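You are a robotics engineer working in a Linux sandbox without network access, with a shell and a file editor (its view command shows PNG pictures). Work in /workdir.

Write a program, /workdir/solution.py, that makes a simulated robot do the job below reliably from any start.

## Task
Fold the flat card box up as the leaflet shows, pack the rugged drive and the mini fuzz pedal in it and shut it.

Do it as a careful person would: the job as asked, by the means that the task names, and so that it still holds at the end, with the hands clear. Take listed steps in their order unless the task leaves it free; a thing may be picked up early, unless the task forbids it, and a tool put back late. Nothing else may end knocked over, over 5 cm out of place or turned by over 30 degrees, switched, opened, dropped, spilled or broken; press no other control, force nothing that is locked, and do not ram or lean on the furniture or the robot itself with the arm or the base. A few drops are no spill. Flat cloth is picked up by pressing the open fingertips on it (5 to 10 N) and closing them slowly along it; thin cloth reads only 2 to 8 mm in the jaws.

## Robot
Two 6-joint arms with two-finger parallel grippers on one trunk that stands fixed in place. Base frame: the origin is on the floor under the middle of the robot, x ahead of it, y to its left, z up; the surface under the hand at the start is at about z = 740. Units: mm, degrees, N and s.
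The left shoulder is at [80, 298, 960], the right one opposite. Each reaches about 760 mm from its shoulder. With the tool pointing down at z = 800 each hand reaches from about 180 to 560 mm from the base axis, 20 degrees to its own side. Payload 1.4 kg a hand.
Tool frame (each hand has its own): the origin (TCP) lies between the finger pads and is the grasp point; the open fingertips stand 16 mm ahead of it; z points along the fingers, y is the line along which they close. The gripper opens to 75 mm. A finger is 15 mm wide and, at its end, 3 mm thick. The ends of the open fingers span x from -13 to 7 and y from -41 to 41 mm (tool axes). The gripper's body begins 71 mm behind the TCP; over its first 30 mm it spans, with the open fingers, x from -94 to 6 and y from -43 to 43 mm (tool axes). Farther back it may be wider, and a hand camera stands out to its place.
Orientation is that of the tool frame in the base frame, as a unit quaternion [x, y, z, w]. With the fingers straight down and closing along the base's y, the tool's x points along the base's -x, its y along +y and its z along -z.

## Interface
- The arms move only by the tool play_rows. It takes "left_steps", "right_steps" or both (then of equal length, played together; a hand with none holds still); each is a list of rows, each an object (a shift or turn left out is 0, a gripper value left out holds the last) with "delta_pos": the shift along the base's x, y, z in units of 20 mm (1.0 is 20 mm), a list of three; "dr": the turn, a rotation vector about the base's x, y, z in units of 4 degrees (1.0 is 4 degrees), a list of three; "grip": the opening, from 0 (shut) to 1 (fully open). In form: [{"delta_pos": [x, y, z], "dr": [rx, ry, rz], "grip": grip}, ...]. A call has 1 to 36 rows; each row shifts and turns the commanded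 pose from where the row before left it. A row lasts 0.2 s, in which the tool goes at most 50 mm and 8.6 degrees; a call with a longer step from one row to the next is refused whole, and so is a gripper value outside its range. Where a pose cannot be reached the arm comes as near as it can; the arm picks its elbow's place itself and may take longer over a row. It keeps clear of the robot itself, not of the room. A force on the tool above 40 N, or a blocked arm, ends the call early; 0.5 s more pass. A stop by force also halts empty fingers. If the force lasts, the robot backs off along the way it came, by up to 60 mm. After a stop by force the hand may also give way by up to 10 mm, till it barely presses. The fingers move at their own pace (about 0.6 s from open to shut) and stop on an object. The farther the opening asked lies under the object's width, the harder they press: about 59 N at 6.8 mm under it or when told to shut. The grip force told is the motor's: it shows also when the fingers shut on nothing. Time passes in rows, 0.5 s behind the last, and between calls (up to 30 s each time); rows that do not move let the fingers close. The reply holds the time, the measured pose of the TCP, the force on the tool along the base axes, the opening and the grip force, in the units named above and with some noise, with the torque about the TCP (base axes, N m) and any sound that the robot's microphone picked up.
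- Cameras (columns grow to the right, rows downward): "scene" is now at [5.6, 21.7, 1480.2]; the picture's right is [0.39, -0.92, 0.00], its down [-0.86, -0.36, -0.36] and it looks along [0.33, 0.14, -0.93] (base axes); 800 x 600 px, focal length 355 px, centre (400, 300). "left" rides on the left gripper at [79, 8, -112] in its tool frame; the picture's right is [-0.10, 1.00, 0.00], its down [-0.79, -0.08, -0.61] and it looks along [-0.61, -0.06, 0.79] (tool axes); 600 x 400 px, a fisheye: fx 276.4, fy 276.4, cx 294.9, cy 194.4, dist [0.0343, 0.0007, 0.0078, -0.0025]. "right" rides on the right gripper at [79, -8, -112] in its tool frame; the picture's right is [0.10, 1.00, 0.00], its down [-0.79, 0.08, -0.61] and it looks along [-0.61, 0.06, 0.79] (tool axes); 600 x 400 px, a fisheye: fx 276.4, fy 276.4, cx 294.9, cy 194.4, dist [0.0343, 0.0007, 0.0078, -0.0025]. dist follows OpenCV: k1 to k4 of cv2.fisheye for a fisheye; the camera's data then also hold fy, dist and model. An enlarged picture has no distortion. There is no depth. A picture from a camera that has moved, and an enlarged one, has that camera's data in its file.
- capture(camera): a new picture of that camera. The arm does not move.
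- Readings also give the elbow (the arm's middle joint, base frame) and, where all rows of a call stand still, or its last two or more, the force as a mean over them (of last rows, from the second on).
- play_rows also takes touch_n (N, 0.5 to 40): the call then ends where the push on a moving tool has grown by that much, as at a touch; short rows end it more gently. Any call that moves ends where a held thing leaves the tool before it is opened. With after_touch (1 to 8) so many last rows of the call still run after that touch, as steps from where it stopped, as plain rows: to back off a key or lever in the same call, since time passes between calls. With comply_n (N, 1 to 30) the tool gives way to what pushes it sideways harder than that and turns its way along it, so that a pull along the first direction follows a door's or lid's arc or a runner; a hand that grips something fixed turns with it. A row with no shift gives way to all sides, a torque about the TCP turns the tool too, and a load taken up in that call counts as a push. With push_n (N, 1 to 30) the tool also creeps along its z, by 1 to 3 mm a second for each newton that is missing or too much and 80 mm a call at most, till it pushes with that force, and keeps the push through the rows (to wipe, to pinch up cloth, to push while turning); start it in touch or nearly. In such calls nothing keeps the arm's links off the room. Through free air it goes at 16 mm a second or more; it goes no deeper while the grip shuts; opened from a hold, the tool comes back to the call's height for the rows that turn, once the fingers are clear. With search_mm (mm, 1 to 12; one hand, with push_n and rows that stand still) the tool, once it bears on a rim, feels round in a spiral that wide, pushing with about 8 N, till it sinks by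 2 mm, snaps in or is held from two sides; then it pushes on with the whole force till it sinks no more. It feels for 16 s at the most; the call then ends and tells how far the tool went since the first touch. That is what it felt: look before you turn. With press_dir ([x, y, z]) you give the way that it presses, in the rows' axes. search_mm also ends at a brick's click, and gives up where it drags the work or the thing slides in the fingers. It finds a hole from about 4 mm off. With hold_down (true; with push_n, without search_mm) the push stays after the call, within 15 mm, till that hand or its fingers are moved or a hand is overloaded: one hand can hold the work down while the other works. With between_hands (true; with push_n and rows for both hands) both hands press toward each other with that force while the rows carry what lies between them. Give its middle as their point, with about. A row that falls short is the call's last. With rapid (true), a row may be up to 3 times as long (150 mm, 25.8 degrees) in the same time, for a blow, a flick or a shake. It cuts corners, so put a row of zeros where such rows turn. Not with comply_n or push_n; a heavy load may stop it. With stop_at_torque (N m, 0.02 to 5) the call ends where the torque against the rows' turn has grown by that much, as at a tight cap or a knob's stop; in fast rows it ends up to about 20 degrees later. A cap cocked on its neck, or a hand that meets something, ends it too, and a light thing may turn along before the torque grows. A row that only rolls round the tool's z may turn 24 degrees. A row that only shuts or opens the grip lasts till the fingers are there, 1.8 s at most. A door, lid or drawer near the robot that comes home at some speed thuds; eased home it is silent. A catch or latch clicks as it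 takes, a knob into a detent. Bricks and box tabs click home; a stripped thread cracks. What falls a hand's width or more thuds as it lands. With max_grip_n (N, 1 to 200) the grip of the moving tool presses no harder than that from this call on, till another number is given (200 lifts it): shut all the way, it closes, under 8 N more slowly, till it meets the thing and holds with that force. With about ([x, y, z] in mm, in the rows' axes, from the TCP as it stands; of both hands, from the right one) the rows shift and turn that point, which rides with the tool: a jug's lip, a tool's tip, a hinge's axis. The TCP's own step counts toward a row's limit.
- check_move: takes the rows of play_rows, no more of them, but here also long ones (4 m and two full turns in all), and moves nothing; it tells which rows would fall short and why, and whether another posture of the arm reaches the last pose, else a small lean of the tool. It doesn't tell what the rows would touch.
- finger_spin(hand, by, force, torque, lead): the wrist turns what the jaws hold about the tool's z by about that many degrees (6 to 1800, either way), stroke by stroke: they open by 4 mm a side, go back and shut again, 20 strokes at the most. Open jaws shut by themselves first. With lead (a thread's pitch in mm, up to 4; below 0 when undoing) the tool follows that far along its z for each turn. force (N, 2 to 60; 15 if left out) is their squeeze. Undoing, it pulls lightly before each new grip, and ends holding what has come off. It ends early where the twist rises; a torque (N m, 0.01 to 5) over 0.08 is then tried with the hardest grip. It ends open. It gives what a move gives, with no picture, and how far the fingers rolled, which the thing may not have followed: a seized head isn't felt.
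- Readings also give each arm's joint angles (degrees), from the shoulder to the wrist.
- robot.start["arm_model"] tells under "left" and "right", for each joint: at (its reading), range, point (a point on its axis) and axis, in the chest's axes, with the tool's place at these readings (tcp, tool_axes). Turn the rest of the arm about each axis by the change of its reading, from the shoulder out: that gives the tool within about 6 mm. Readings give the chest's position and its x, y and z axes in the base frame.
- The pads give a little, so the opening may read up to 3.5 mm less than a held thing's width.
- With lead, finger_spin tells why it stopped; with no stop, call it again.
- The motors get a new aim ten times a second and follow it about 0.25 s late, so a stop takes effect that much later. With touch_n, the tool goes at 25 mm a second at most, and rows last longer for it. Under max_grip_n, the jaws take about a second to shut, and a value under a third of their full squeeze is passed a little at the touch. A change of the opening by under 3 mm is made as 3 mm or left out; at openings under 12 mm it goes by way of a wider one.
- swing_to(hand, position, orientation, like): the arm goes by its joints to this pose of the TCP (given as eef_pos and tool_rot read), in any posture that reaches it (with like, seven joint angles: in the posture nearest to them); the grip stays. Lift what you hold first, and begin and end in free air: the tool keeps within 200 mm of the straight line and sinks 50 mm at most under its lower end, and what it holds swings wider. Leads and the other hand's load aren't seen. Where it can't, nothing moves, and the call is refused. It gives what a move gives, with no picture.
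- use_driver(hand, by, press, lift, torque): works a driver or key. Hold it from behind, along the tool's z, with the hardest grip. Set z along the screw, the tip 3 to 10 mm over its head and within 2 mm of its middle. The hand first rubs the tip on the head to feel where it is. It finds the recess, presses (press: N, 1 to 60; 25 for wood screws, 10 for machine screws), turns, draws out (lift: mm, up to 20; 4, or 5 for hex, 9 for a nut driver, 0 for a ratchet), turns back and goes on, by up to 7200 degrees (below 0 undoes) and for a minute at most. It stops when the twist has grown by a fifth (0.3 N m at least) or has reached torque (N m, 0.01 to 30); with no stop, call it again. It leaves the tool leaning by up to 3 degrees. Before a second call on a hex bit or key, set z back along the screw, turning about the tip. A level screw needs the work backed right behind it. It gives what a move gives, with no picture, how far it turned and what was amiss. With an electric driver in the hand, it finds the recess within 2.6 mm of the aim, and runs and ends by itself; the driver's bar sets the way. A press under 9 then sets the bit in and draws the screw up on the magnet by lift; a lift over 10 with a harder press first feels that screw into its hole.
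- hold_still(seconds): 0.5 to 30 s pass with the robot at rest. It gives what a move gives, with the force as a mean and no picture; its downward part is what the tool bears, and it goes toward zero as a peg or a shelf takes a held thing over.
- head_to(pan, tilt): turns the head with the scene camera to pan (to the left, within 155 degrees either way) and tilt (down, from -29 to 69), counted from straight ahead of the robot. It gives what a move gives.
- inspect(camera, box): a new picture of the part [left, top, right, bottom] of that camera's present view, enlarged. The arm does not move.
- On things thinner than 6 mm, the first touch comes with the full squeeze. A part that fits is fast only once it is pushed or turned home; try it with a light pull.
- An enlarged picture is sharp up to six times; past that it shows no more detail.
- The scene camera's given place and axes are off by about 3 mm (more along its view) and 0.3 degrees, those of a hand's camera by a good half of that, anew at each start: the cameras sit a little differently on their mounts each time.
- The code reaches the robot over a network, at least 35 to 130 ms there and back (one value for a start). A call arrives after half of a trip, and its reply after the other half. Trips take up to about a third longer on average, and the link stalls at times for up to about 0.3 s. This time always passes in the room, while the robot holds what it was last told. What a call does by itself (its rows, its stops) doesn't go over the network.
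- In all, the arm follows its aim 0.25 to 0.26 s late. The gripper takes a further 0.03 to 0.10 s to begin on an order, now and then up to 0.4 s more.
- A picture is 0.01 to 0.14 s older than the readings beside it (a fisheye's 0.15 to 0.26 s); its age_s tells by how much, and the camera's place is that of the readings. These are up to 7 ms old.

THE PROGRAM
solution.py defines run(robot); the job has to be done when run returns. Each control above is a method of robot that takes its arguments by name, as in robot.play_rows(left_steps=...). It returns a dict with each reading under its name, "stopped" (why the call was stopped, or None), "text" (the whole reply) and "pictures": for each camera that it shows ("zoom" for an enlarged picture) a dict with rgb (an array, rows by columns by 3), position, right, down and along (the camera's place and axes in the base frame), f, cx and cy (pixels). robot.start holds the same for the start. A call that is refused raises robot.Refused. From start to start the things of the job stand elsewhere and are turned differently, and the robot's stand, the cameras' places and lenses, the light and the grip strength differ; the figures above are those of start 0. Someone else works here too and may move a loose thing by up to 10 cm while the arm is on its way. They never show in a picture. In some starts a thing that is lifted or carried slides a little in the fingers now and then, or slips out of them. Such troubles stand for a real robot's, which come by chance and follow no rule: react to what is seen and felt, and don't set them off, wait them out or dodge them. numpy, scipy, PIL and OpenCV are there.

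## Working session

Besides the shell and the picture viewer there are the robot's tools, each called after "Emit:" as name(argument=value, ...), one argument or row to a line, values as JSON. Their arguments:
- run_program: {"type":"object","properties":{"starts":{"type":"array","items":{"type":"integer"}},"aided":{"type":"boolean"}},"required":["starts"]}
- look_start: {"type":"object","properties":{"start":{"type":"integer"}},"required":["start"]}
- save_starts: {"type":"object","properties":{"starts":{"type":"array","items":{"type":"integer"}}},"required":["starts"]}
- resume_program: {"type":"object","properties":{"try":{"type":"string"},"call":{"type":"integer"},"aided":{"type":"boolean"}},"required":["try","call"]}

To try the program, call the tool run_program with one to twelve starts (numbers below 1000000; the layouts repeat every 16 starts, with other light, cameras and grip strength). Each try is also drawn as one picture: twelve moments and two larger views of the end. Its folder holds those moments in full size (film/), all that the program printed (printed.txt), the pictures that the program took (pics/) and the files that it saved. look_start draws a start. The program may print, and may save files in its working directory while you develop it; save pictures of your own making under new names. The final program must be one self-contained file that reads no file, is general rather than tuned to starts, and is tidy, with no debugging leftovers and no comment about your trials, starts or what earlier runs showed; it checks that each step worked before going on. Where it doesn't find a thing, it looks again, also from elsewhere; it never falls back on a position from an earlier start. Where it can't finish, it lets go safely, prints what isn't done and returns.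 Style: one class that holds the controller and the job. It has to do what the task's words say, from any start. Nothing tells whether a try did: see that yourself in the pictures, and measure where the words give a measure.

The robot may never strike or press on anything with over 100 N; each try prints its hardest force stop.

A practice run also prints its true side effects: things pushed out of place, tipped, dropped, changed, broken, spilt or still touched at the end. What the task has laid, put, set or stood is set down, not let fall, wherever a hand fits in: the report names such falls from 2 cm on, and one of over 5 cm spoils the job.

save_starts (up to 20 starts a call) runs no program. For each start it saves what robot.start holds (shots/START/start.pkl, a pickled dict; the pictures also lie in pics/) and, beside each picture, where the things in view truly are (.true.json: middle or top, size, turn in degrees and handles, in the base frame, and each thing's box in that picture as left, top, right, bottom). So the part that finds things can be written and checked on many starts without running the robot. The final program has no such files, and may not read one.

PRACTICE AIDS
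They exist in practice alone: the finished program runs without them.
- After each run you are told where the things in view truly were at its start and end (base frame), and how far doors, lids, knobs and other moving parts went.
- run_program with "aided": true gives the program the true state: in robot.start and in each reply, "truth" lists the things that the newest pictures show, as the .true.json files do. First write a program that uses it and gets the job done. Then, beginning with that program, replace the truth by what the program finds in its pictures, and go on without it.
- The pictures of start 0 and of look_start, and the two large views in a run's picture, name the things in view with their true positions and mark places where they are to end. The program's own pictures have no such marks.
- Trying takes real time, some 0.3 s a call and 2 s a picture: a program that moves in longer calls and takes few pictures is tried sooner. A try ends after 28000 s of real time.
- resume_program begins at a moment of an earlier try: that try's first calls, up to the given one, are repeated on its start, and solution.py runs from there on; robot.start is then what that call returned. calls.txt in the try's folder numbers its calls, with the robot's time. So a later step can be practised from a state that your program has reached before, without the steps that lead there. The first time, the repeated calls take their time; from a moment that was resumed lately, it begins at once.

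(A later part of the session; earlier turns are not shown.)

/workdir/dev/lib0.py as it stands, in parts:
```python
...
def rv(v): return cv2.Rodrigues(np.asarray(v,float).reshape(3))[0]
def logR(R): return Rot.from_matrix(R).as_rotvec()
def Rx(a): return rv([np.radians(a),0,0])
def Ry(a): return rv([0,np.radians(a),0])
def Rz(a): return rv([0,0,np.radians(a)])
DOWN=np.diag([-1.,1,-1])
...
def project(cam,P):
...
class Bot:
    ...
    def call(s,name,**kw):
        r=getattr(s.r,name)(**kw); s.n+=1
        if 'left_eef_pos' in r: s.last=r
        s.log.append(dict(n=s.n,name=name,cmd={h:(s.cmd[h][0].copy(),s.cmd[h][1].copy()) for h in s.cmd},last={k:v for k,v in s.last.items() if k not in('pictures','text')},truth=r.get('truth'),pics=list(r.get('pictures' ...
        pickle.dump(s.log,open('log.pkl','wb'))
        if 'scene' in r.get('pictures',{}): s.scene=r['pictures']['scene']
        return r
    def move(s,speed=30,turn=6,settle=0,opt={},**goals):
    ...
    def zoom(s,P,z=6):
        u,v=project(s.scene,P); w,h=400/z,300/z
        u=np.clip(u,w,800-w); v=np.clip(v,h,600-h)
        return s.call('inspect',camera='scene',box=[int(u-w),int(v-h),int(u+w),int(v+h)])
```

Emit:
run_program(
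  starts=[11],
  aided=true,
)

```text
start 11: the program ran to its end; ended at 24 s after 23 calls; force stops 0; side effects: none; picture: runs/003_start11/film.png
truly, at the start (base frame, mm): flat card box middle [370.0, 47.0, 741.0], turned -76.0 degrees; rugged drive middle [413.0, -160.0, 749.0], turned -11.0 degrees; flat card box inside top [371.0, 47.0, 743.0], turned -76.0 degrees; mini fuzz pedal middle [298.0, -165.0, 756.0], turned 147.0 degrees; flat card box front wall middle [284.0, 26.0, 741.0], turned to -0.0 degrees (shut 90.0, open 0.0); flat card box wall top middle [260.0, 20.0, 741.0], turned to -0.0 degrees (shut 90.0, open 0.0); flat card box inner wall middle [236.0, 14.0, 741.0], turned to 0.0 degrees (shut 90.0, open 0.0); flat card box left front ear middle [255.0, 135.0, 741.0], turned to -0.0 degrees (shut 90.0, open 0.0); flat card box left side middle [343.0, 157.0, 741.0], turned to 0.0 degrees (shut 90.0, open 0.0); flat card box right front ear middle [309.0, -84.0, 741.0], turned to -0.0 degrees (shut 90.0, open 0.0); flat card box right side middle [397.0, -63.0, 741.0], turned to 0.0 degrees (shut 90.0, open 0.0); duster middle [386.0, -344.0, 756.0], its own corners [[372.0, -228.0, 742.0], [313.0, -317.0, 741.0], [302.0, -437.0, 741.0], [453.0, -351.0, 741.0]], 29% lying open; flat card box back wall middle [455.0, 68.0, 741.0], turned to -0.0 degrees (shut 90.0, open 0.0); dust brush middle [500.0, -255.0, 776.0], turned -90.0 degrees; swab tube middle [500.0, -315.0, 780.0], turned -90.0 degrees; flat card box left back ear middle [428.0, 177.0, 741.0], turned to 0.0 degrees (shut 90.0, open 0.0)
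truly, at the end (base frame, mm): flat card box middle [370.0, 47.0, 741.0], turned -76.0 degrees; rugged drive middle [413.0, -160.0, 749.0], turned -11.0 degrees; flat card box inside top [371.0, 47.0, 743.0], turned -76.0 degrees; mini fuzz pedal middle [298.0, -165.0, 756.0], turned 147.0 degrees; duster middle [386.0, -344.0, 756.0], its own corners [[372.0, -228.0, 742.0], [313.0, -317.0, 741.0], [302.0, -437.0, 741.0], [453.0, -351.0, 741.0]], 29% lying open; cleaner bottle cap middle [241.0, -420.0, 748.0], turned 90.0 degrees; swab tube middle [500.0, -315.0, 780.0], turned -90.0 degrees; head cleaner bottle middle [495.0, -435.0, 780.0], turned -90.0 degrees; dust brush middle [500.0, -255.0, 776.0], turned -90.0 degrees; splicing tape roll middle [550.0, -370.0, 746.0], turned -90.0 degrees; flat card box right front ear middle [309.0, -84.0, 741.0], turned to -0.0 degrees (shut 90.0, open 0.0); caddy middle [364.0, -600.0, 766.0], turned -90.0 degrees; flat card box right side middle [397.0, -63.0, 741.0], turned to 0.0 degrees (shut 90.0, open 0.0); flat card box front wall middle [284.0, 26.0, 741.0], turned to -0.0 degrees (shut 90.0, open 0.0); flat card box wall top middle [260.0, 20.0, 741.0], turned to -0.0 degrees (shut 90.0, open 0.0); flat card box inner wall middle [236.0, 14.0, 741.0], turned to 0.0 degrees (shut 90.0, open 0.0)
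truly, parts that move: flat card box front wall turns from 90 (shut) to 0 (open) degrees: -0 at the start, -0 to -0 on the way, -0 at the end; flat card box wall top turns from 90 (shut) to 0 (open) degrees: -0 at the start, -0 to -0 on the way, -0 at the end; flat card box inner wall turns from 90 (shut) to 0 (open) degrees: 0 at the start, 0 to 0 on the way, 0 at the end; flat card box left front ear turns from 90 (shut) to 0 (open) degrees: -0 at the start, -0 to -0 on the way, -0 at the end; flat card box left side turns from 90 (shut) to 0 (open) degrees: 0 at the start, 0 to 0 on the way, 0 at the end; flat card box right front ear turns from 90 (shut) to 0 (open) degrees: -0 at the start, -0 to -0 on the way, -0 at the end; flat card box right side turns from 90 (shut) to 0 (open) degrees: 0 at the start, 0 to 0 on the way, 0 at the end; flat card box back wall turns from 90 (shut) to 0 (open) degrees: -0 at the start, -0 to -0 on the way, -0 at the end
3.0]
right_eef_pos: [300.3, -346.2, 949.7]
right_tool_rot: [0.002, 1.0, -0.001, -0.009]
right_ft_force: [5.2, 0.0, 3.4]
right_wrist_torque: [0.01, 0.14, -0.06]
right_gripper_width: 75.0
right_finger_force: 0.1
right_joint angles: [-9.1, 4.9, 0.0, 106.6, 69.5, 90.2, -8.9]
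right_elbow: [101.9, -306.9, 1223.0]
left joints allow a turn about the tool's z of: [110.0, -130.0]
right joints allow a turn about the tool's z of: [130.0, -110.0]
chest position: [0.1, 0.1, 960.1]
chest axes: [[1.0, 0.0, 0.0], [0.0, 1.0, 0.0], [0.0, 0.0, 1.0]]
head pan, tilt: [0.0, 62.1] dict_keys([]) 2.2486958503723145
3 4.7 left p [293.7 350.6 954.7] err [-6.3  0.6  4.7] [0.7 1.5 0.7] F [-5.0, -0.7, -1.5] w 75.0 q [-9.9, 3.8, 0.0, 106.7, 70.8, 90.9, -9.1]
3 4.7 right p [ 300.2 -346.2  949.6] err [ 0.2  3.8 -0.4] [-0.1  1.  -0.2] F [4.9, 1.4, 2.4] w 75.0 q [-9.1, 4.8, 0.0, 106.6, 69.5, 90.2, -8.9]
4 5.5 left p [293.8 350.6 954.8] err [-6.2  0.6  4.8] [0.7 1.4 0.7] F [-4.7, -2.8, -1.8] w 75.0 q [-9.9, 3.8, 0.0, 106.7, 70.8, 90.9, -9.1]
4 5.5 right p [ 300.2 -346.3  949.6] err [ 0.2  3.7 -0.4] [-0.1  1.  -0.2] F [5.6, -0.3, 2.3] w 75.0 q [-9.2, 4.8, 0.0, 106.7, 69.5, 90.2, -8.9]
5 6.4 left p [293.9 350.7 954.8] err [-6.1  0.7  4.8] [0.7 1.4 0.7] F [-5.3, -1.0, -2.2] w 75.0 q [-9.9, 3.8, 0.0, 106.7, 70.8, 90.9, -9.1]
5 6.4 right p [ 300.1 -346.3  949.5] err [ 0.1  3.7 -0.5] [-0.1  1.  -0.2] F [5.0, 0.6, 2.0] w 75.0 q [-9.2, 4.8, 0.0, 106.7, 69.5, 90.2, -8.9]
dict_keys(['stopped', 'text', 'taken', 'truth', 'pictures']) 4.685065269470215
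8 10.6 left p [ 299.4  -27.4 1108.3] err [-0.6  2.6  8.3] [-0.1 -1.2  0.4] F [0.9, 1.4, 4.8] w 75.0 q [30.1, -1.9, 0.0, 120.0, -9.2, 32.1, 72.7]
8.81131100654602
11 12.7 left p [ 300.1  -27.9 1107.8] err [0.1 2.1 7.8] [-0.2 -1.2  0.3] F [-0.8, 2.0, 2.6] w 0.0 q [30.1, -1.7, 0.0, 120.1, -9.7, 32.1, 72.7]
11.054434299468994
14 17.1 left p [ 305.6  -32.8 1104.6] err [ 5.6 -2.8  4.6] [-0.9 -0.2 -0.2] F [6.8, -1.4, 2.2] w 0.0 q [35.5, -8.7, 0.0, 118.5, -4.3, 36.3, -12.8]
14.809194803237915
17 19.2 left p [ 304.8  -32.1 1102.2] err [ 4.8 -2.1  2.2] [-0.6  0.1 -0.2] F [6.1, -2.3, 0.9] w 75.0 q [35.5, -8.8, 0.0, 118.9, -4.0, 36.4, -12.9]
17.235619068145752
20 23.5 left p [ 302.   -29.9 1096.3] err [ 2.   0.1 -3.7] [0.9 2.1 0. ] F [5.7, -2.7, 2.4] w 40.0 q [40.0, -16.7, 0.0, 133.0, -9.6, 40.9, -90.6]
21.171839475631714
left hand would fall short: row 1 (row 1: the arm is stretched; short by 167.0 mm and 0.0 degrees; no clear posture reaches the last pose from here)
```

```bash
cd /workdir; d=$(ls -d runs/* | tail -1); cat $d/printed.txt; ls $d $d/pics
```

```text
dict_keys(['stopped', 'text', 't', 'left_eef_pos', 'left_tool_rot', 'left_ft_force', 'left_wrist_torque', 'left_gripper_width', 'left_finger_force', 'left_joint angles', 'left_elbow', 'right_eef_pos', 'right_tool_rot', 'right_ft_force', 'right_wrist_torque', 'right_gripper_width', 'right_finger_force', 'right_joint angles', 'right_elbow', 'chest position', 'chest axes', 'head pan, tilt', 'truth', 'pictures']) dict_keys([])
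2 3.9 left p [293.4 349.7 954.7] err [-6.6 -0.3  4.7] [0.9 1.5 1.8] F [-5.0, -1.6, -1.4] w 75.0 q [-9.8, 3.7, 0.0, 106.7, 70.9, 91.1, -8.0]
2 3.9 right p [ 300.3 -346.2  949.7] err [ 0.3  3.8 -0.3] [-0.1  1.  -0.2] F [5.2, 0.0, 3.4] w 75.0 q [-9.1, 4.9, 0.0, 106.6, 69.5, 90.2, -8.9]
t: 3.9
left_eef_pos: [293.4, 349.7, 954.7]
left_tool_rot: [-0.016, 1.0, 0.008, -0.013]
left_ft_force: [-5.0, -1.6, -1.4]
left_wrist_torque: [0.02, 0.16, 0.1]
left_gripper_width: 75.0
left_finger_force: 0.0
left_joint angles: [-9.8, 3.7, 0.0, 106.7, 70.9, 91.1, -8.0]
left_elbow: [97.0, 306.1, 1223.0]
right_eef_pos: [300.3, -346.2, 949.7]
right_tool_rot: [0.002, 1.0, -0.001, -0.009]
right_ft_force: [5.2, 0.0, 3.4]
right_wrist_torque: [0.01, 0.14, -0.06]
right_gripper_width: 75.0
right_finger_force: 0.1
right_joint angles: [-9.1, 4.9, 0.0, 106.6, 69.5, 90.2, -8.9]
right_elbow: [101.9, -306.9, 1223.0]
left joints allow a turn about the tool's z of: [110.0, -130.0]
right joints allow a turn about the tool's z of: [130.0, -110.0]
chest position: [0.1, 0.1, 960.1]
chest axes: [[1.0, 0.0, 0.0], [0.0, 1.0, 0.0], [0.0, 0.0, 1.0]]
head pan, tilt: [0.0, 62.1] dict_keys([]) 2.2486958503723145
3 4.7 left p [293.7 350.6 954.7] err [-6.3  0.6  4.7] [0.7 1.5 0.7] F [-5.0, -0.7, -1.5] w 75.0 q [-9.9, 3.8, 0.0, 106.7, 70.8, 90.9, -9.1]
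3 4.7 right p [ 300.2 -346.2  949.6] err [ 0.2  3.8 -0.4] [-0.1  1.  -0.2] F [4.9, 1.4, 2.4] w 75.0 q [-9.1, 4.8, 0.0, 106.6, 69.5, 90.2, -8.9]
4 5.5 left p [293.8 350.6 954.8] err [-6.2  0.6  4.8] [0.7 1.4 0.7] F [-4.7, -2.8, -1.8] w 75.0 q [-9.9, 3.8, 0.0, 106.7, 70.8, 90.9, -9.1]
4 5.5 right p [ 300.2 -346.3  949.6] err [ 0.2  3.7 -0.4] [-0.1  1.  -0.2] F [5.6, -0.3, 2.3] w 75.0 q [-9.2, 4.8, 0.0, 106.7, 69.5, 90.2, -8.9]
5 6.4 left p [293.9 350.7 954.8] err [-6.1  0.7  4.8] [0.7 1.4 0.7] F [-5.3, -1.0, -2.2] w 75.0 q [-9.9, 3.8, 0.0, 106.7, 70.8, 90.9, -9.1]
5 6.4 right p [ 300.1 -346.3  949.5] err [ 0.1  3.7 -0.5] [-0.1  1.  -0.2] F [5.0, 0.6, 2.0] w 75.0 q [-9.2, 4.8, 0.0, 106.7, 69.5, 90.2, -8.9]
dict_keys(['stopped', 'text', 'taken', 'truth', 'pictures']) 4.685065269470215
8 10.6 left p [ 299.4  -27.4 1108.3] err [-0.6  2.6  8.3] [-0.1 -1.2  0.4] F [0.9, 1.4, 4.8] w 75.0 q [30.1, -1.9, 0.0, 120.0, -9.2, 32.1, 72.7]
8.81131100654602
11 12.7 left p [ 300.1  -27.9 1107.8] err [0.1 2.1 7.8] [-0.2 -1.2  0.3] F [-0.8, 2.0, 2.6] w 0.0 q [30.1, -1.7, 0.0, 120.1, -9.7, 32.1, 72.7]
11.054434299468994
14 17.1 left p [ 305.6  -32.8 1104.6] err [ 5.6 -2.8  4.6] [-0.9 -0.2 -0.2] F [6.8, -1.4, 2.2] w 0.0 q [35.5, -8.7, 0.0, 118.5, -4.3, 36.3, -12.8]
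14.809194803237915
17 19.2 left p [ 304.8  -32.1 1102.2] err [ 4.8 -2.1  2.2] [-0.6  0.1 -0.2] F [6.1, -2.3, 0.9] w 75.0 q [35.5, -8.8, 0.0, 118.9, -4.0, 36.4, -12.9]
17.235619068145752
20 23.5 left p [ 302.   -29.9 1096.3] err [ 2.   0.1 -3.7] [0.9 2.1 0. ] F [5.7, -2.7, 2.4] w 40.0 q [40.0, -16.7, 0.0, 133.0, -9.6, 40.9, -90.6]
21.171839475631714
left hand would fall short: row 1 (row 1: the arm is stretched; short by 167.0 mm and 0.0 degrees; no clear posture reaches the last pose from here)
runs/003_start11:
calls.txt
film
film.png
log.pkl
pics
printed.txt
solution.py

runs/003_start11/pics:
000_left.json
000_left.png
000_right.json
000_right.png
000_scene.json
000_scene.png
007_scene.json
007_scene.png
008_zoom.json
008_zoom.png
010_zoom.json
010_zoom.png
011_zoom.json
011_zoom.png
014_zoom.json
014_zoom.png
015_zoom.json
015_zoom.png
017_zoom.json
017_zoom.png
018_zoom.json
018_zoom.png
021_zoom.json
021_zoom.png
022_zoom.json
022_zoom.png
024_zoom.json
024_zoom.png
025_zoom.json
025_zoom.png
```

```bash
cd /workdir; cat > dev/mont.py <<'EOF'
import sys,cv2,numpy as np,glob,os
# usage: mont.py cols scale files...   -> pics/m.png
cols=int(sys.argv[1]); sc=float(sys.argv[2]); fs=sys.argv[3:]
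ims=[]
W,H=int(800*sc),int(600*sc)
for f in fs:
    im=cv2.imread(f); k=min(W/im.shape[1],H/im.shape[0]); im=cv2.resize(im,None,fx=k,fy=k,interpolation=cv2.INTER_AREA)
    o=np.zeros((H,W,3),np.uint8); o[:im.shape[0],:im.shape[1]]=im[:H,:W]
    cv2.putText(o,os.path.basename(f)[:-4],(4,16),0,0.5,(0,0,0),3);cv2.putText(o,os.path.basename(f)[:-4],(4,16),0,0.5,(255,255,255),1); ims.append(o)
while len(ims)%cols: ims.append(np.zeros((H,W,3),np.uint8))
cv2.imwrite('/workdir/pics/m.png',np.vstack([np.hstack(ims[i:i+cols]) for i in range(0,len(ims),cols)]))
EOF
cat runs/003_start11/calls.txt | head -30; cd runs/003_start11/pics; python3 /workdir/dev/mont.py 3 0.66 010_zoom.png 011_zoom.png 014_zoom.png 015_zoom.png 017_zoom.png 018_zoom.png 021_zoom.png 024_zoom.png 025_zoom.png; python3 -c "import mujoco; print(mujoco.__version__)"
```

```text
1 1.3 s head_to
2 3.9 s play_rows
3 4.7 s play_rows
4 5.5 s play_rows
5 6.4 s play_rows
6 6.5 s capture
7 6.6 s inspect
8 10.6 s play_rows
9 10.7 s inspect
10 10.8 s inspect
11 12.7 s play_rows
12 12.8 s inspect
13 12.9 s inspect
14 17.1 s play_rows
15 17.3 s inspect
16 17.4 s inspect
17 19.2 s play_rows
18 19.3 s inspect
19 19.4 s inspect
20 23.5 s play_rows
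21 23.6 s inspect
22 23.7 s inspect
23 23.8 s check_move
3.10.0
```

View /workdir/pics/m.png

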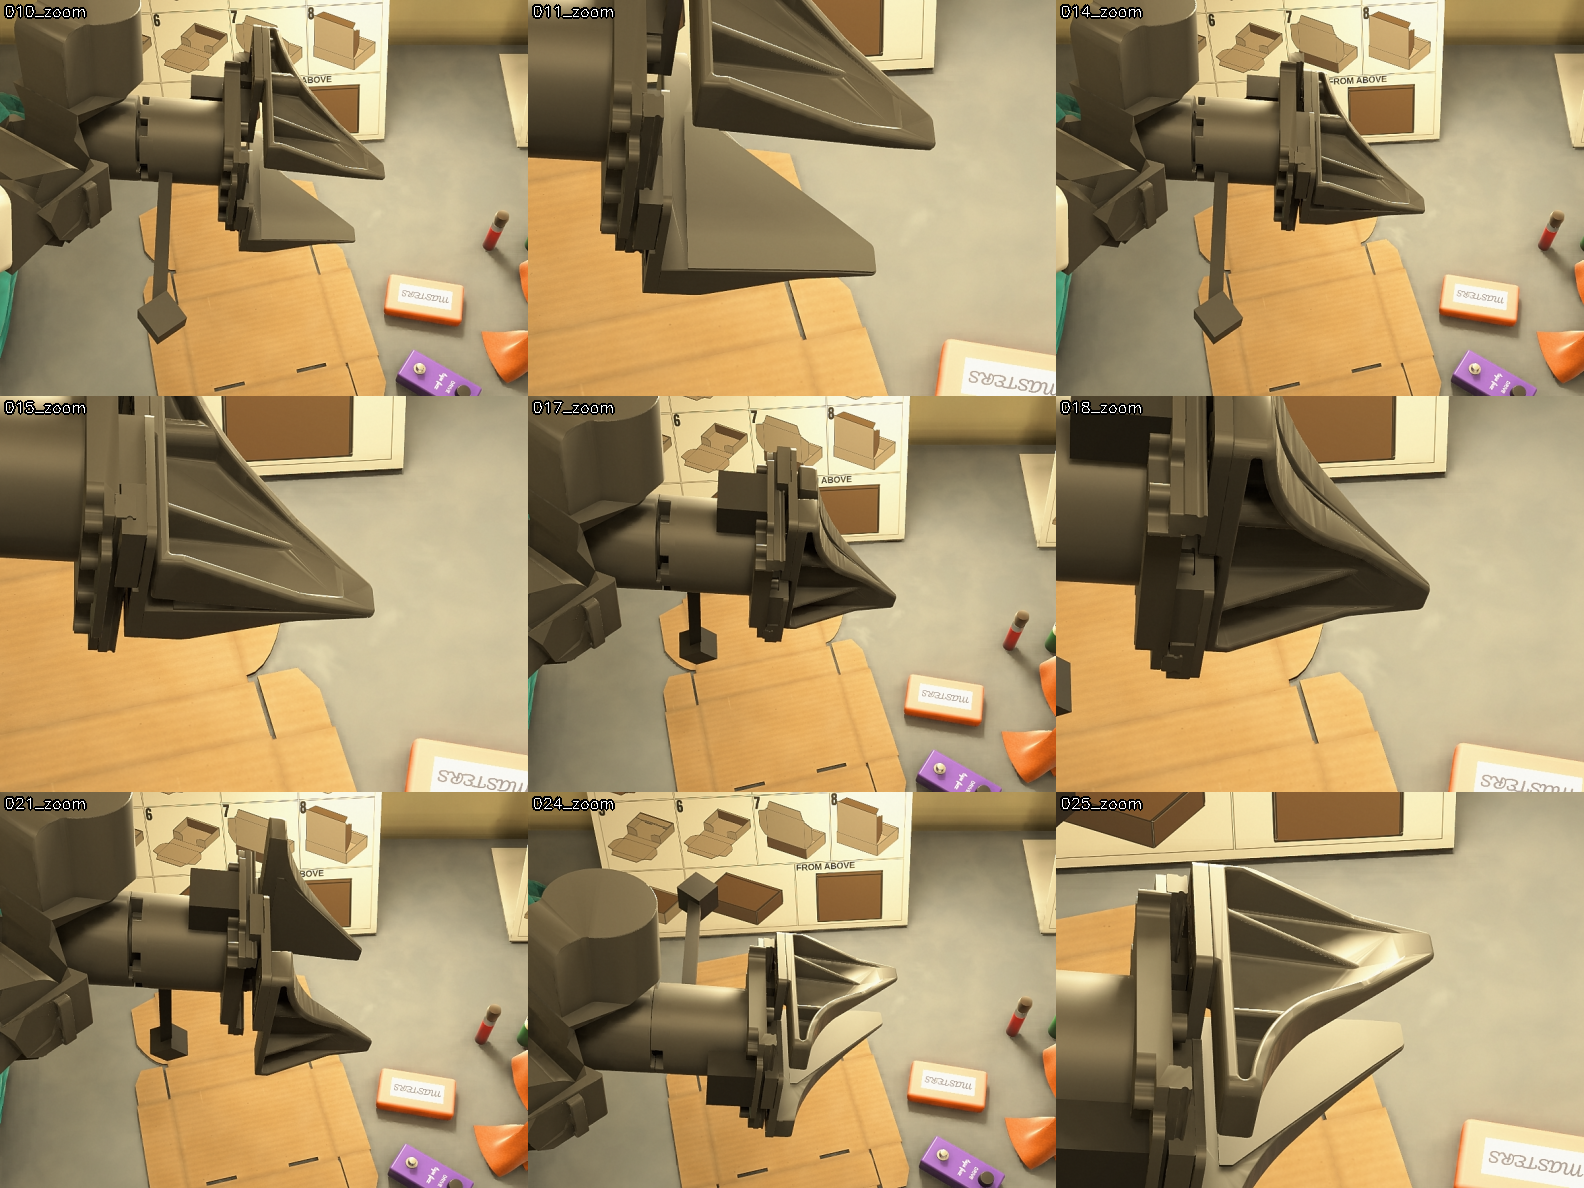

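```bash
cd /workdir; cat > dev/t1.py <<'EOF'
exec(open('dev/lib0.py').read())
import json
def load(f):
    c=json.load(open(f+'.json')); c['rgb']=cv2.imread(f+'.png'); c['position']=np.array(c['position']); return c
def rect(cam,o,a,b,ra,rb,k,step=10):
    A,B=np.meshgrid(np.arange(ra[0],ra[1],1/k),np.arange(rb[0],rb[1],1/k))
    P=o+A[...,None]*a+B[...,None]*b
    uv=project(cam,P).astype(np.float32)
    im=cv2.remap(cam['rgb'],uv[...,0]-.5,uv[...,1]-.5,cv2.INTER_CUBIC)
    ov=im.copy()
    for x in range(ra[0],ra[1],step):
        cv2.line(ov,(int((x-ra[0])*k),0),(int((x-ra[0])*k),9999),(255,255,0),1)
    for x in range(rb[0],rb[1],step):
        cv2.line(ov,(0,int((x-rb[0])*k)),(9999,int((x-rb[0])*k)),(255,255,0),1)
    im=cv2.addWeighted(im,.75,ov,.25,0)
    for x in range(ra[0],ra[1],step*2): cv2.putText(im,str(x),(int((x-ra[0])*k),12),0,.4,(255,255,255))
    for x in range(rb[0],rb[1],step*2): cv2.putText(im,str(x),(0,int((x-rb[0])*k)),0,.4,(255,255,255))
    return im
if __name__=='__main__':
    L=pickle.load(open('runs/003_start11/log.pkl','rb'))
    def pose(n):
        l=L[n-1]['last']; return np.array(l['left_eef_pos']),Rot.from_quat(l['left_tool_rot']).as_matrix()
    d='runs/003_start11/pics/'
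    p,R=pose(8); print(R)
    i1=rect(load(d+'010_zoom'),p+R[:,1]*37.5*np.sign(-R[2,1]),R[:,2],R[:,0],(-180,40),(-120,120),3)
    p,R=pose(11); i2=rect(load(d+'014_zoom'),p,R[:,2],R[:,0],(-180,40),(-120,120),3)
    cv2.imwrite('pics/m.png',np.hstack([i1,i2]))
    c=load('runs/002_start0/pics/005_zoom'); a=np.radians(-28.7)
    cv2.imwrite('pics/m2.png',rect(c,np.array([375,165.3,742.5]),np.array([-np.sin(a),np.cos(a),0]),np.array([np.cos(a),np.sin(a),0]),(-180,290),(-160,160),3))
EOF
python3 dev/t1.py
```

```text
[[-1.   0.   0. ]
 [-0.   0.2 -1. ]
 [-0.  -1.  -0.2]]
```

View /workdir/pics/m.png

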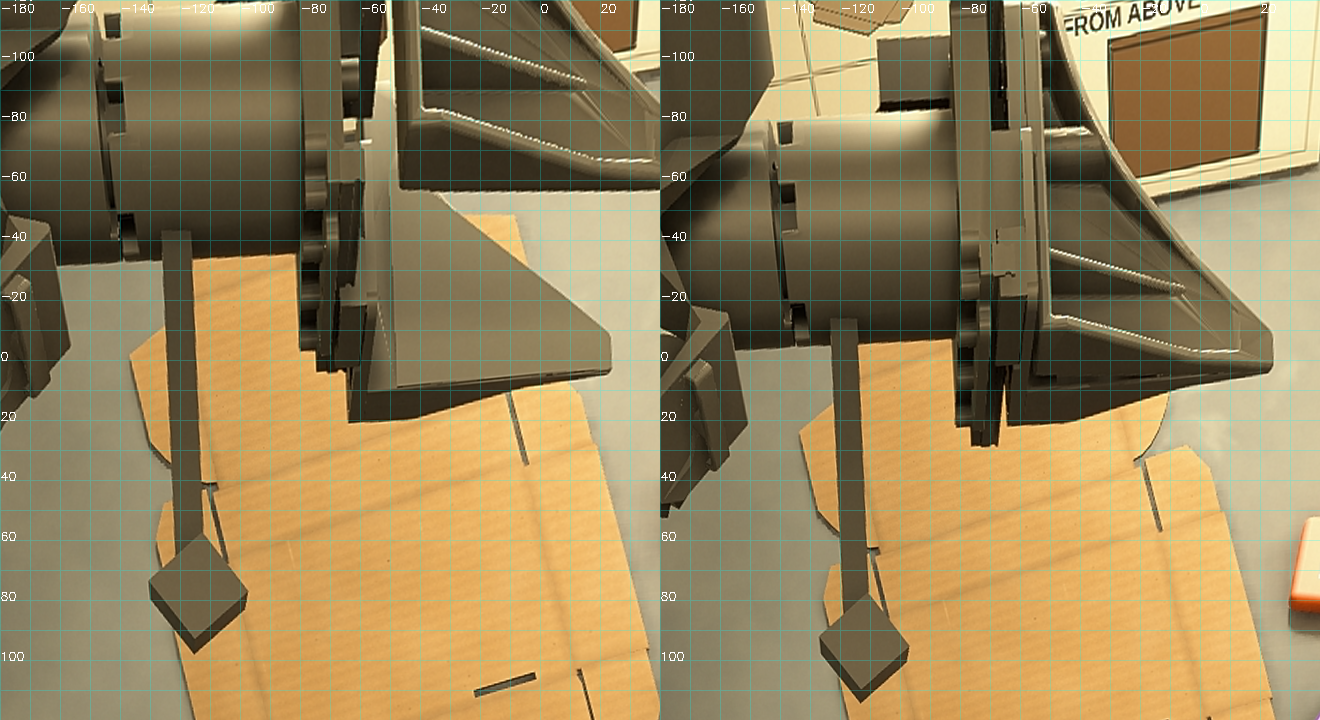

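View /workdir/pics/m2.png

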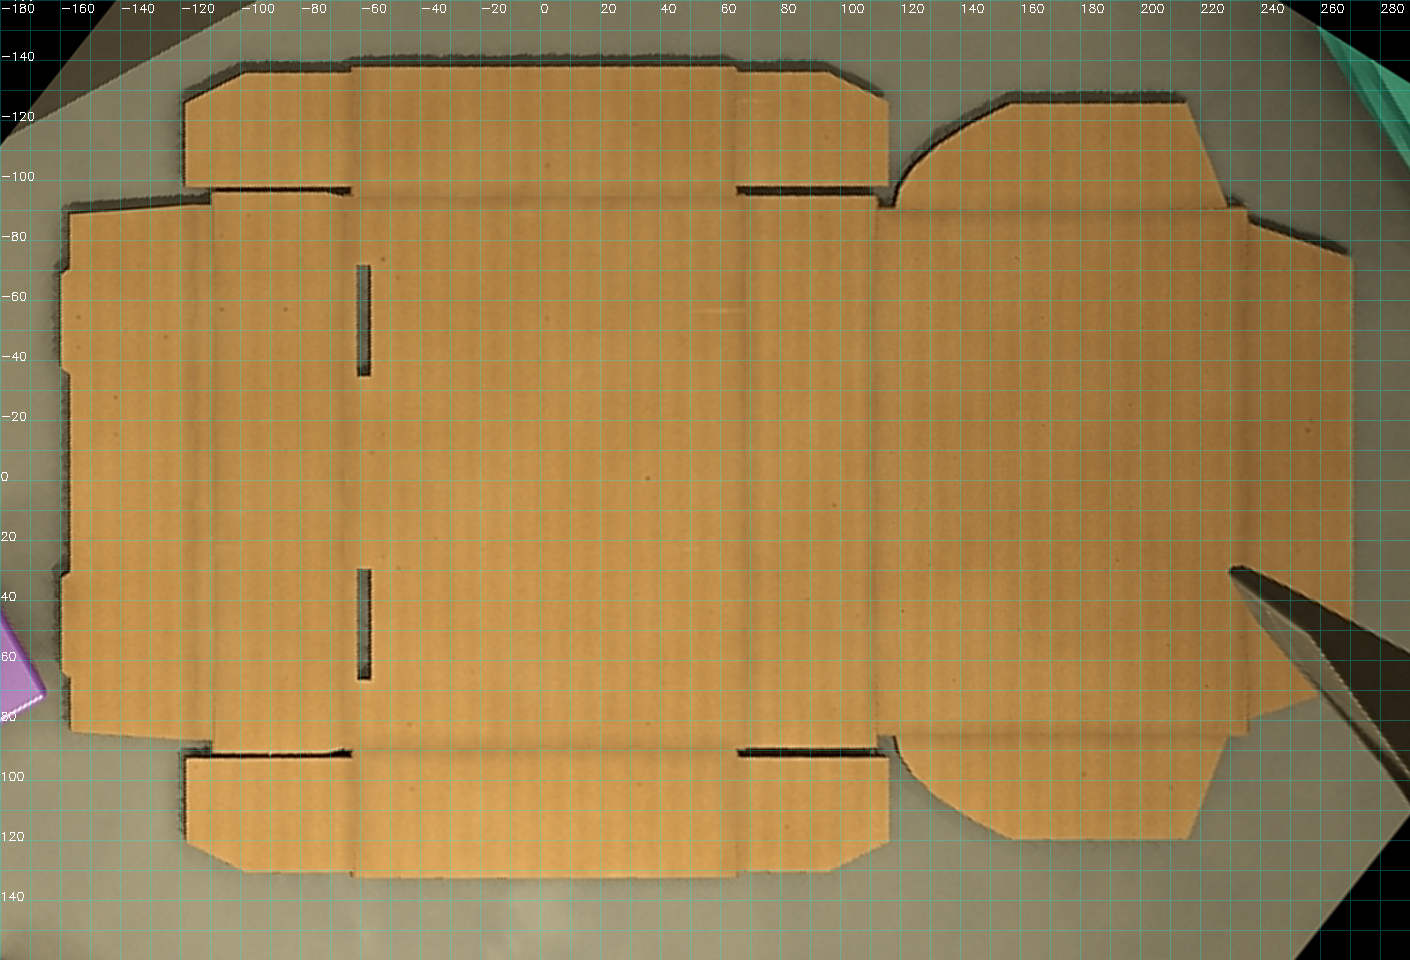

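```bash
cd /workdir; cat > dev/t2.py <<'EOF'
exec(open('dev/lib0.py').read())
import json,collections
np.set_printoptions(precision=2)
acc=collections.defaultdict(list); Z=collections.defaultdict(list)
for s in range(16):
    th={}
    for c in ['scene','left','right']:
        for t in json.load(open(f'shots/{s}/pics/000_{c}.true.json'))['things']: th[t['name']]=t
    b=th['flat card box']; R=Rz(b['yaw'])
    for n,t in th.items():
        if 'pivot' in t and 'card' in n: acc[n].append(np.r_[R.T@(np.array(t['pivot'])-b['centre']),R.T@(np.array(t['centre'])-b['centre'])])
    d=pickle.load(open(f'shots/{s}/start.pkl','rb'))
    for h in('left','right'):
        m=d['arm_model'][h]; P=np.array(m['point']); A=np.array(m['axis']); t=np.array(m['tcp']); T=np.array(m['tool_axes']).T
        q0=np.array([0,0,0,90,90,90,0]); dq=q0-np.array(m['at'])
        for j in range(7):
            if j==2: continue
            Rj=rv(A[j]/np.linalg.norm(A[j])*np.radians(dq[j])); o=P[j].copy()
            P[j+1:]=(P[j+1:]-o)@Rj.T+o; A[j+1:]=A[j+1:]@Rj.T; t=Rj@(t-o)+o; T=Rj@T
        Z[h].append(np.vstack([P,A*100,t,T*100]))
for n,v in acc.items(): print(n,len(v),np.mean(v,0))
for h in Z: print(h); print(np.mean(Z[h],0).T); print(np.std(Z[h],0).max())
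EOF
python3 dev/t2.py
```

```text
flat card box left back ear 12 [-113.89   62.86    0.   -112.95   87.49    0.  ]
flat card box left side 16 [ -91.45   -0.03    0.   -113.06    0.06    0.  ]
flat card box back wall 14 [-0.25 66.62  0.   -0.31 88.27  0.  ]
flat card box left lid wing 5 [ -87.21  171.29    0.   -103.24  173.96    0.  ]
flat card box lid 4 [  0.05 109.57   0.    -0.11 171.26   0.  ]
flat card box left front ear 16 [-113.67  -63.35    0.   -112.78  -90.65    0.  ]
flat card box front wall 14 [  0.08 -66.71   0.     0.15 -88.11   0.  ]
flat card box lid flap 2 [ -1.87 232.33   0.    -2.02 250.36   0.  ]
flat card box wall top 13 [   0.05 -109.8     0.      0.04 -113.11    0.  ]
flat card box inner wall 13 [   0.23 -116.33    0.      0.14 -137.61    0.  ]
flat card box right side 13 [ 91.38  -0.06   0.   113.08   0.09   0.  ]
flat card box right front ear 13 [113.93 -63.2    0.   112.96 -90.14   0.  ]
flat card box right back ear 7 [113.7   62.99   0.   112.87  87.79   0.  ]
flat card box right lid wing 1 [ 86.91 171.77   0.   103.01 174.18   0.  ]
left
[[  60.     80.     80.     80.01  325.    364.51  325.01    0.     -0.      0.     -0.     -0.    100.      0.    280.99 -100.     -0.      0.  ]
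 [ 300.    300.    300.    299.98  299.97  299.99  300.      0.    100.      0.    100.    100.      0.     -0.    300.01   -0.    100.      0.  ]
 [ -40.9     0.      0.    264.    323.99  250.    214.7  -100.      0.      0.     -0.     -0.     -0.    100.     83.7    -0.      0.   -100.  ]]
0.037719108575096486
right
[[  60.     79.99   79.99   80.    324.99  364.51  325.      0.      0.      0.      0.      0.   -100.      0.    280.99 -100.     -0.      0.  ]
 [-300.   -299.99 -299.99 -299.97 -299.97 -299.99 -299.99    0.    100.      0.    100.    100.      0.      0.   -299.99   -0.    100.      0.  ]
 [ -40.9     0.      0.    264.    323.99  250.    214.7   100.      0.      0.      0.     -0.     -0.   -100.     83.7     0.      0.   -100.  ]]
0.04203120395506141
```

```bash
cd /workdir; cat >> dev/lib0.py <<'EOF'

QLO=np.array([-148,-88,2,-88,2,-118.]); QHI=np.array([173,118,175,88,178,118.])
MIR=np.diag([1.,-1,1])
def fk(h,q,full=False):
    R=Rz(-q[0]); p=np.array([60,300,960.])+R@[20,0,0]; pts=[p]
    R=R@Ry(q[1]); p=p+R@[0,0,264]; pts.append(p)
    R=R@Ry(q[2]-90); p=p+R@[245,0,60]; pts.append(p)
    R=R@Ry(q[3]-90); p=p+R@[0,0,-74]; pts.append(p)
    R=R@Rx(q[4]-90)@Rz(q[5])@DOWN; p=p+R@[44,0,166.3]
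    if h=='right': p,R,pts=MIR@p,MIR@R@MIR,[MIR@a for a in pts]
    return (p,R,pts) if full else (p,R)
def ik(h,p,R):
    p=np.asarray(p,float)
    if h=='right': p,R=MIR@p,MIR@R@MIR
    w=p-R@[44,0,166.3]-[60,300,960]
    q0=-np.degrees(np.arctan2(w[1],w[0]))
    M=Rz(q0)@R@DOWN
    pitch,q4,q5=Rot.from_matrix(M).as_euler('YXZ',degrees=True)
    j=Rz(q0)@w-[20,0,0]+Ry(pitch)@[0,0,74]
    d=np.hypot(j[0],j[2]); a,b=264,np.hypot(245,60)
    if d>=a+b: return np.full(6,np.nan)
    q1=np.degrees(np.arctan2(j[0],j[2])-np.arccos((a*a+d*d-b*b)/(2*a*d)))
    q2=180-np.degrees(np.arccos((a*a+b*b-d*d)/(2*a*b)))+np.degrees(np.arctan2(60,245))
    return np.array([q0,q1,q2,pitch-q1-q2+180,q4+90,q5])
def jac(h,q):
    p,R=fk(h,q); J=np.zeros((6,6))
    for j in range(6):
        d=np.zeros(6); d[j]=.01; p1,R1=fk(h,q+d); J[:3,j]=(p1-p)/.01; J[3:,j]=np.degrees(logR(R1@R.T))/.01
    return J
def qread(r,h): return np.delete(np.array(r[h+'_joint angles']),2)
def tau(r,h):
    J=jac(h,qread(r,h)); return J[:3].T@r[h+'_ft_force']*57.3e-3+J[3:].T@r[h+'_wrist_torque']
EOF
cat > dev/e2.py <<'EOF'
def run(robot):
    b=Bot(robot)
    box=[t for t in robot.start['truth'] if t['name']=='flat card box'][0]; c=np.array(box['centre'])
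    r=b.call('head_to',pan=0,tilt=62)
    home=dict(left=([270,380,980],DOWN),right=([270,-380,980],DOWN))
    b.move(**home)
    b.call('capture',camera='scene'); b.zoom(c+[40,0,0],2.5)
    rng=np.random.default_rng(1)
    for h,sg in(('left',1),('right',-1)):
        b.move(**{h:([300,sg*200,930],DOWN,0)})
        for k in range(14):
            while True:
                p=c+[rng.uniform(-40,80),rng.uniform(-70,70),rng.uniform(70,130)]
                az=np.degrees(np.arctan2(p[1]-sg*300,p[0]-60))
                R=Rz(az)@Ry(-rng.uniform(-5,40))@Rx(rng.uniform(-25,25))@Rz(rng.uniform(-80,80))@DOWN
                q=ik(h,p,R)
                if np.all(q>QLO+5) and np.all(q<QHI-5) and q[2]>40: break
            b.move(settle=2,**{h:(p,R)})
            print('   dq',qread(b.last,h)-q,'tau',np.round(tau(b.last,h),2).tolist())
            b.call('capture',camera=h); b.zoom(p,6)
        b.move(**{h:[([300,sg*200,930],DOWN),home[h]]})
EOF
cat dev/lib0.py dev/e2.py > solution.py; python3 - <<'EOF'
exec(open('/workdir/dev/lib0.py').read())
L=pickle.load(open('/workdir/runs/003_start11/log.pkl','rb'))
for l in L[:21:3]:
  for h in('left','right'):
    r=l['last']; q=qread(r,h); p,R=fk(h,q); print(h,p-r[h+'_eef_pos'],np.degrees(logR(R@Rot.from_quat(r[h+'_tool_rot']).as_matrix().T)),q-ik(h,*l['cmd'][h]),np.round(tau(r,h),2).tolist())
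EOF
```

```text
left [ 0.2 -0.2  0. ] [ 0.  0. -0.] [-0.   0.1 -0.1  0.   0.  -0.1] [-0.17, -0.08, 0.11, 0.14, 0.09, -0.04]
right [-0.2  0.   0.3] [-0.  -0.   0.1] [-0. -0. -0.  0.  0.  0.] [0.03, 0.07, 0.05, -0.02, -0.05, 0.0]
left [ 0.1 -0.1 -0.1] [-0.   0.1  0.1] [ 0.1 -0.2 -0.6  2.1  0.9  0.9] [0.33, 0.56, 1.87, 1.27, -0.19, 0.21]
right [-0.1 -0.1  0. ] [ 0.1 -0.  -0.1] [ 0.8  0.8 -0.6  0.8  0.2  1.1] [0.09, -0.45, -1.86, -1.1, -0.05, 0.09]
left [ 0.  -0.2 -0.1] [-0.   0.1  0.1] [ 0.1 -0.2 -0.6  2.1  0.9  0.9] [-0.1, 0.64, 2.03, 1.32, 0.07, 0.11]
right [-0.  -0.1  0.1] [ 0.1 -0.  -0.1] [ 0.8  0.8 -0.6  0.8  0.2  1.1] [0.27, -0.36, -1.59, -0.93, -0.18, 0.14]
left [ 0.  -0.  -0.4] [0.  0.1 0. ] [-0.2 -1.3 -0.7  1.6  0.3 -0.8] [-0.63, -1.58, -1.64, -0.46, -0.14, 0.25]
right [ 0.2  0.1 -0.1] [ 0.1 -0.  -0.1] [ 0.8  0.8 -0.5  0.7  0.2  1.1] [0.16, -0.4, -1.49, -0.86, -0.11, 0.1]
left [-0.   0.1 -0.7] [-0.  -0.   0.1] [-0.2 -1.1 -0.6  1.1  0.3 -0.8] [-0.28, -1.19, -0.76, -0.23, -0.25, 0.06]
right [ 0.1  0.1 -0. ] [ 0.1 -0.1  0. ] [ 0.8  0.8 -0.5  0.7  0.2  1.1] [0.36, -0.44, -1.66, -0.92, -0.2, 0.1]
left [0.  0.1 0.3] [0. 0. 0.] [-0.4  1.2 -1.2 -1.2 -0.8  0.7] [-1.84, -0.02, -1.76, -1.04, 0.91, -0.36]
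right [-0.2 -0.1 -0.3] [ 0.1 -0.  -0.1] [ 0.7  0.8 -0.4  0.7  0.2  1.1] [0.28, -0.41, -1.43, -0.76, -0.16, 0.09]
left [-0.1  0.3 -0.4] [0.1 0.  0.1] [-0.4  1.1 -0.8 -0.9 -0.7  0.6] [-1.42, 0.59, -1.1, -0.69, 0.87, -0.24]
right [-0.1  0.  -0.2] [-0.  -0.   0.1] [ 0.7  0.8 -0.4  0.7  0.2  1.1] [0.08, -0.31, -1.32, -0.76, -0.02, 0.08]
```

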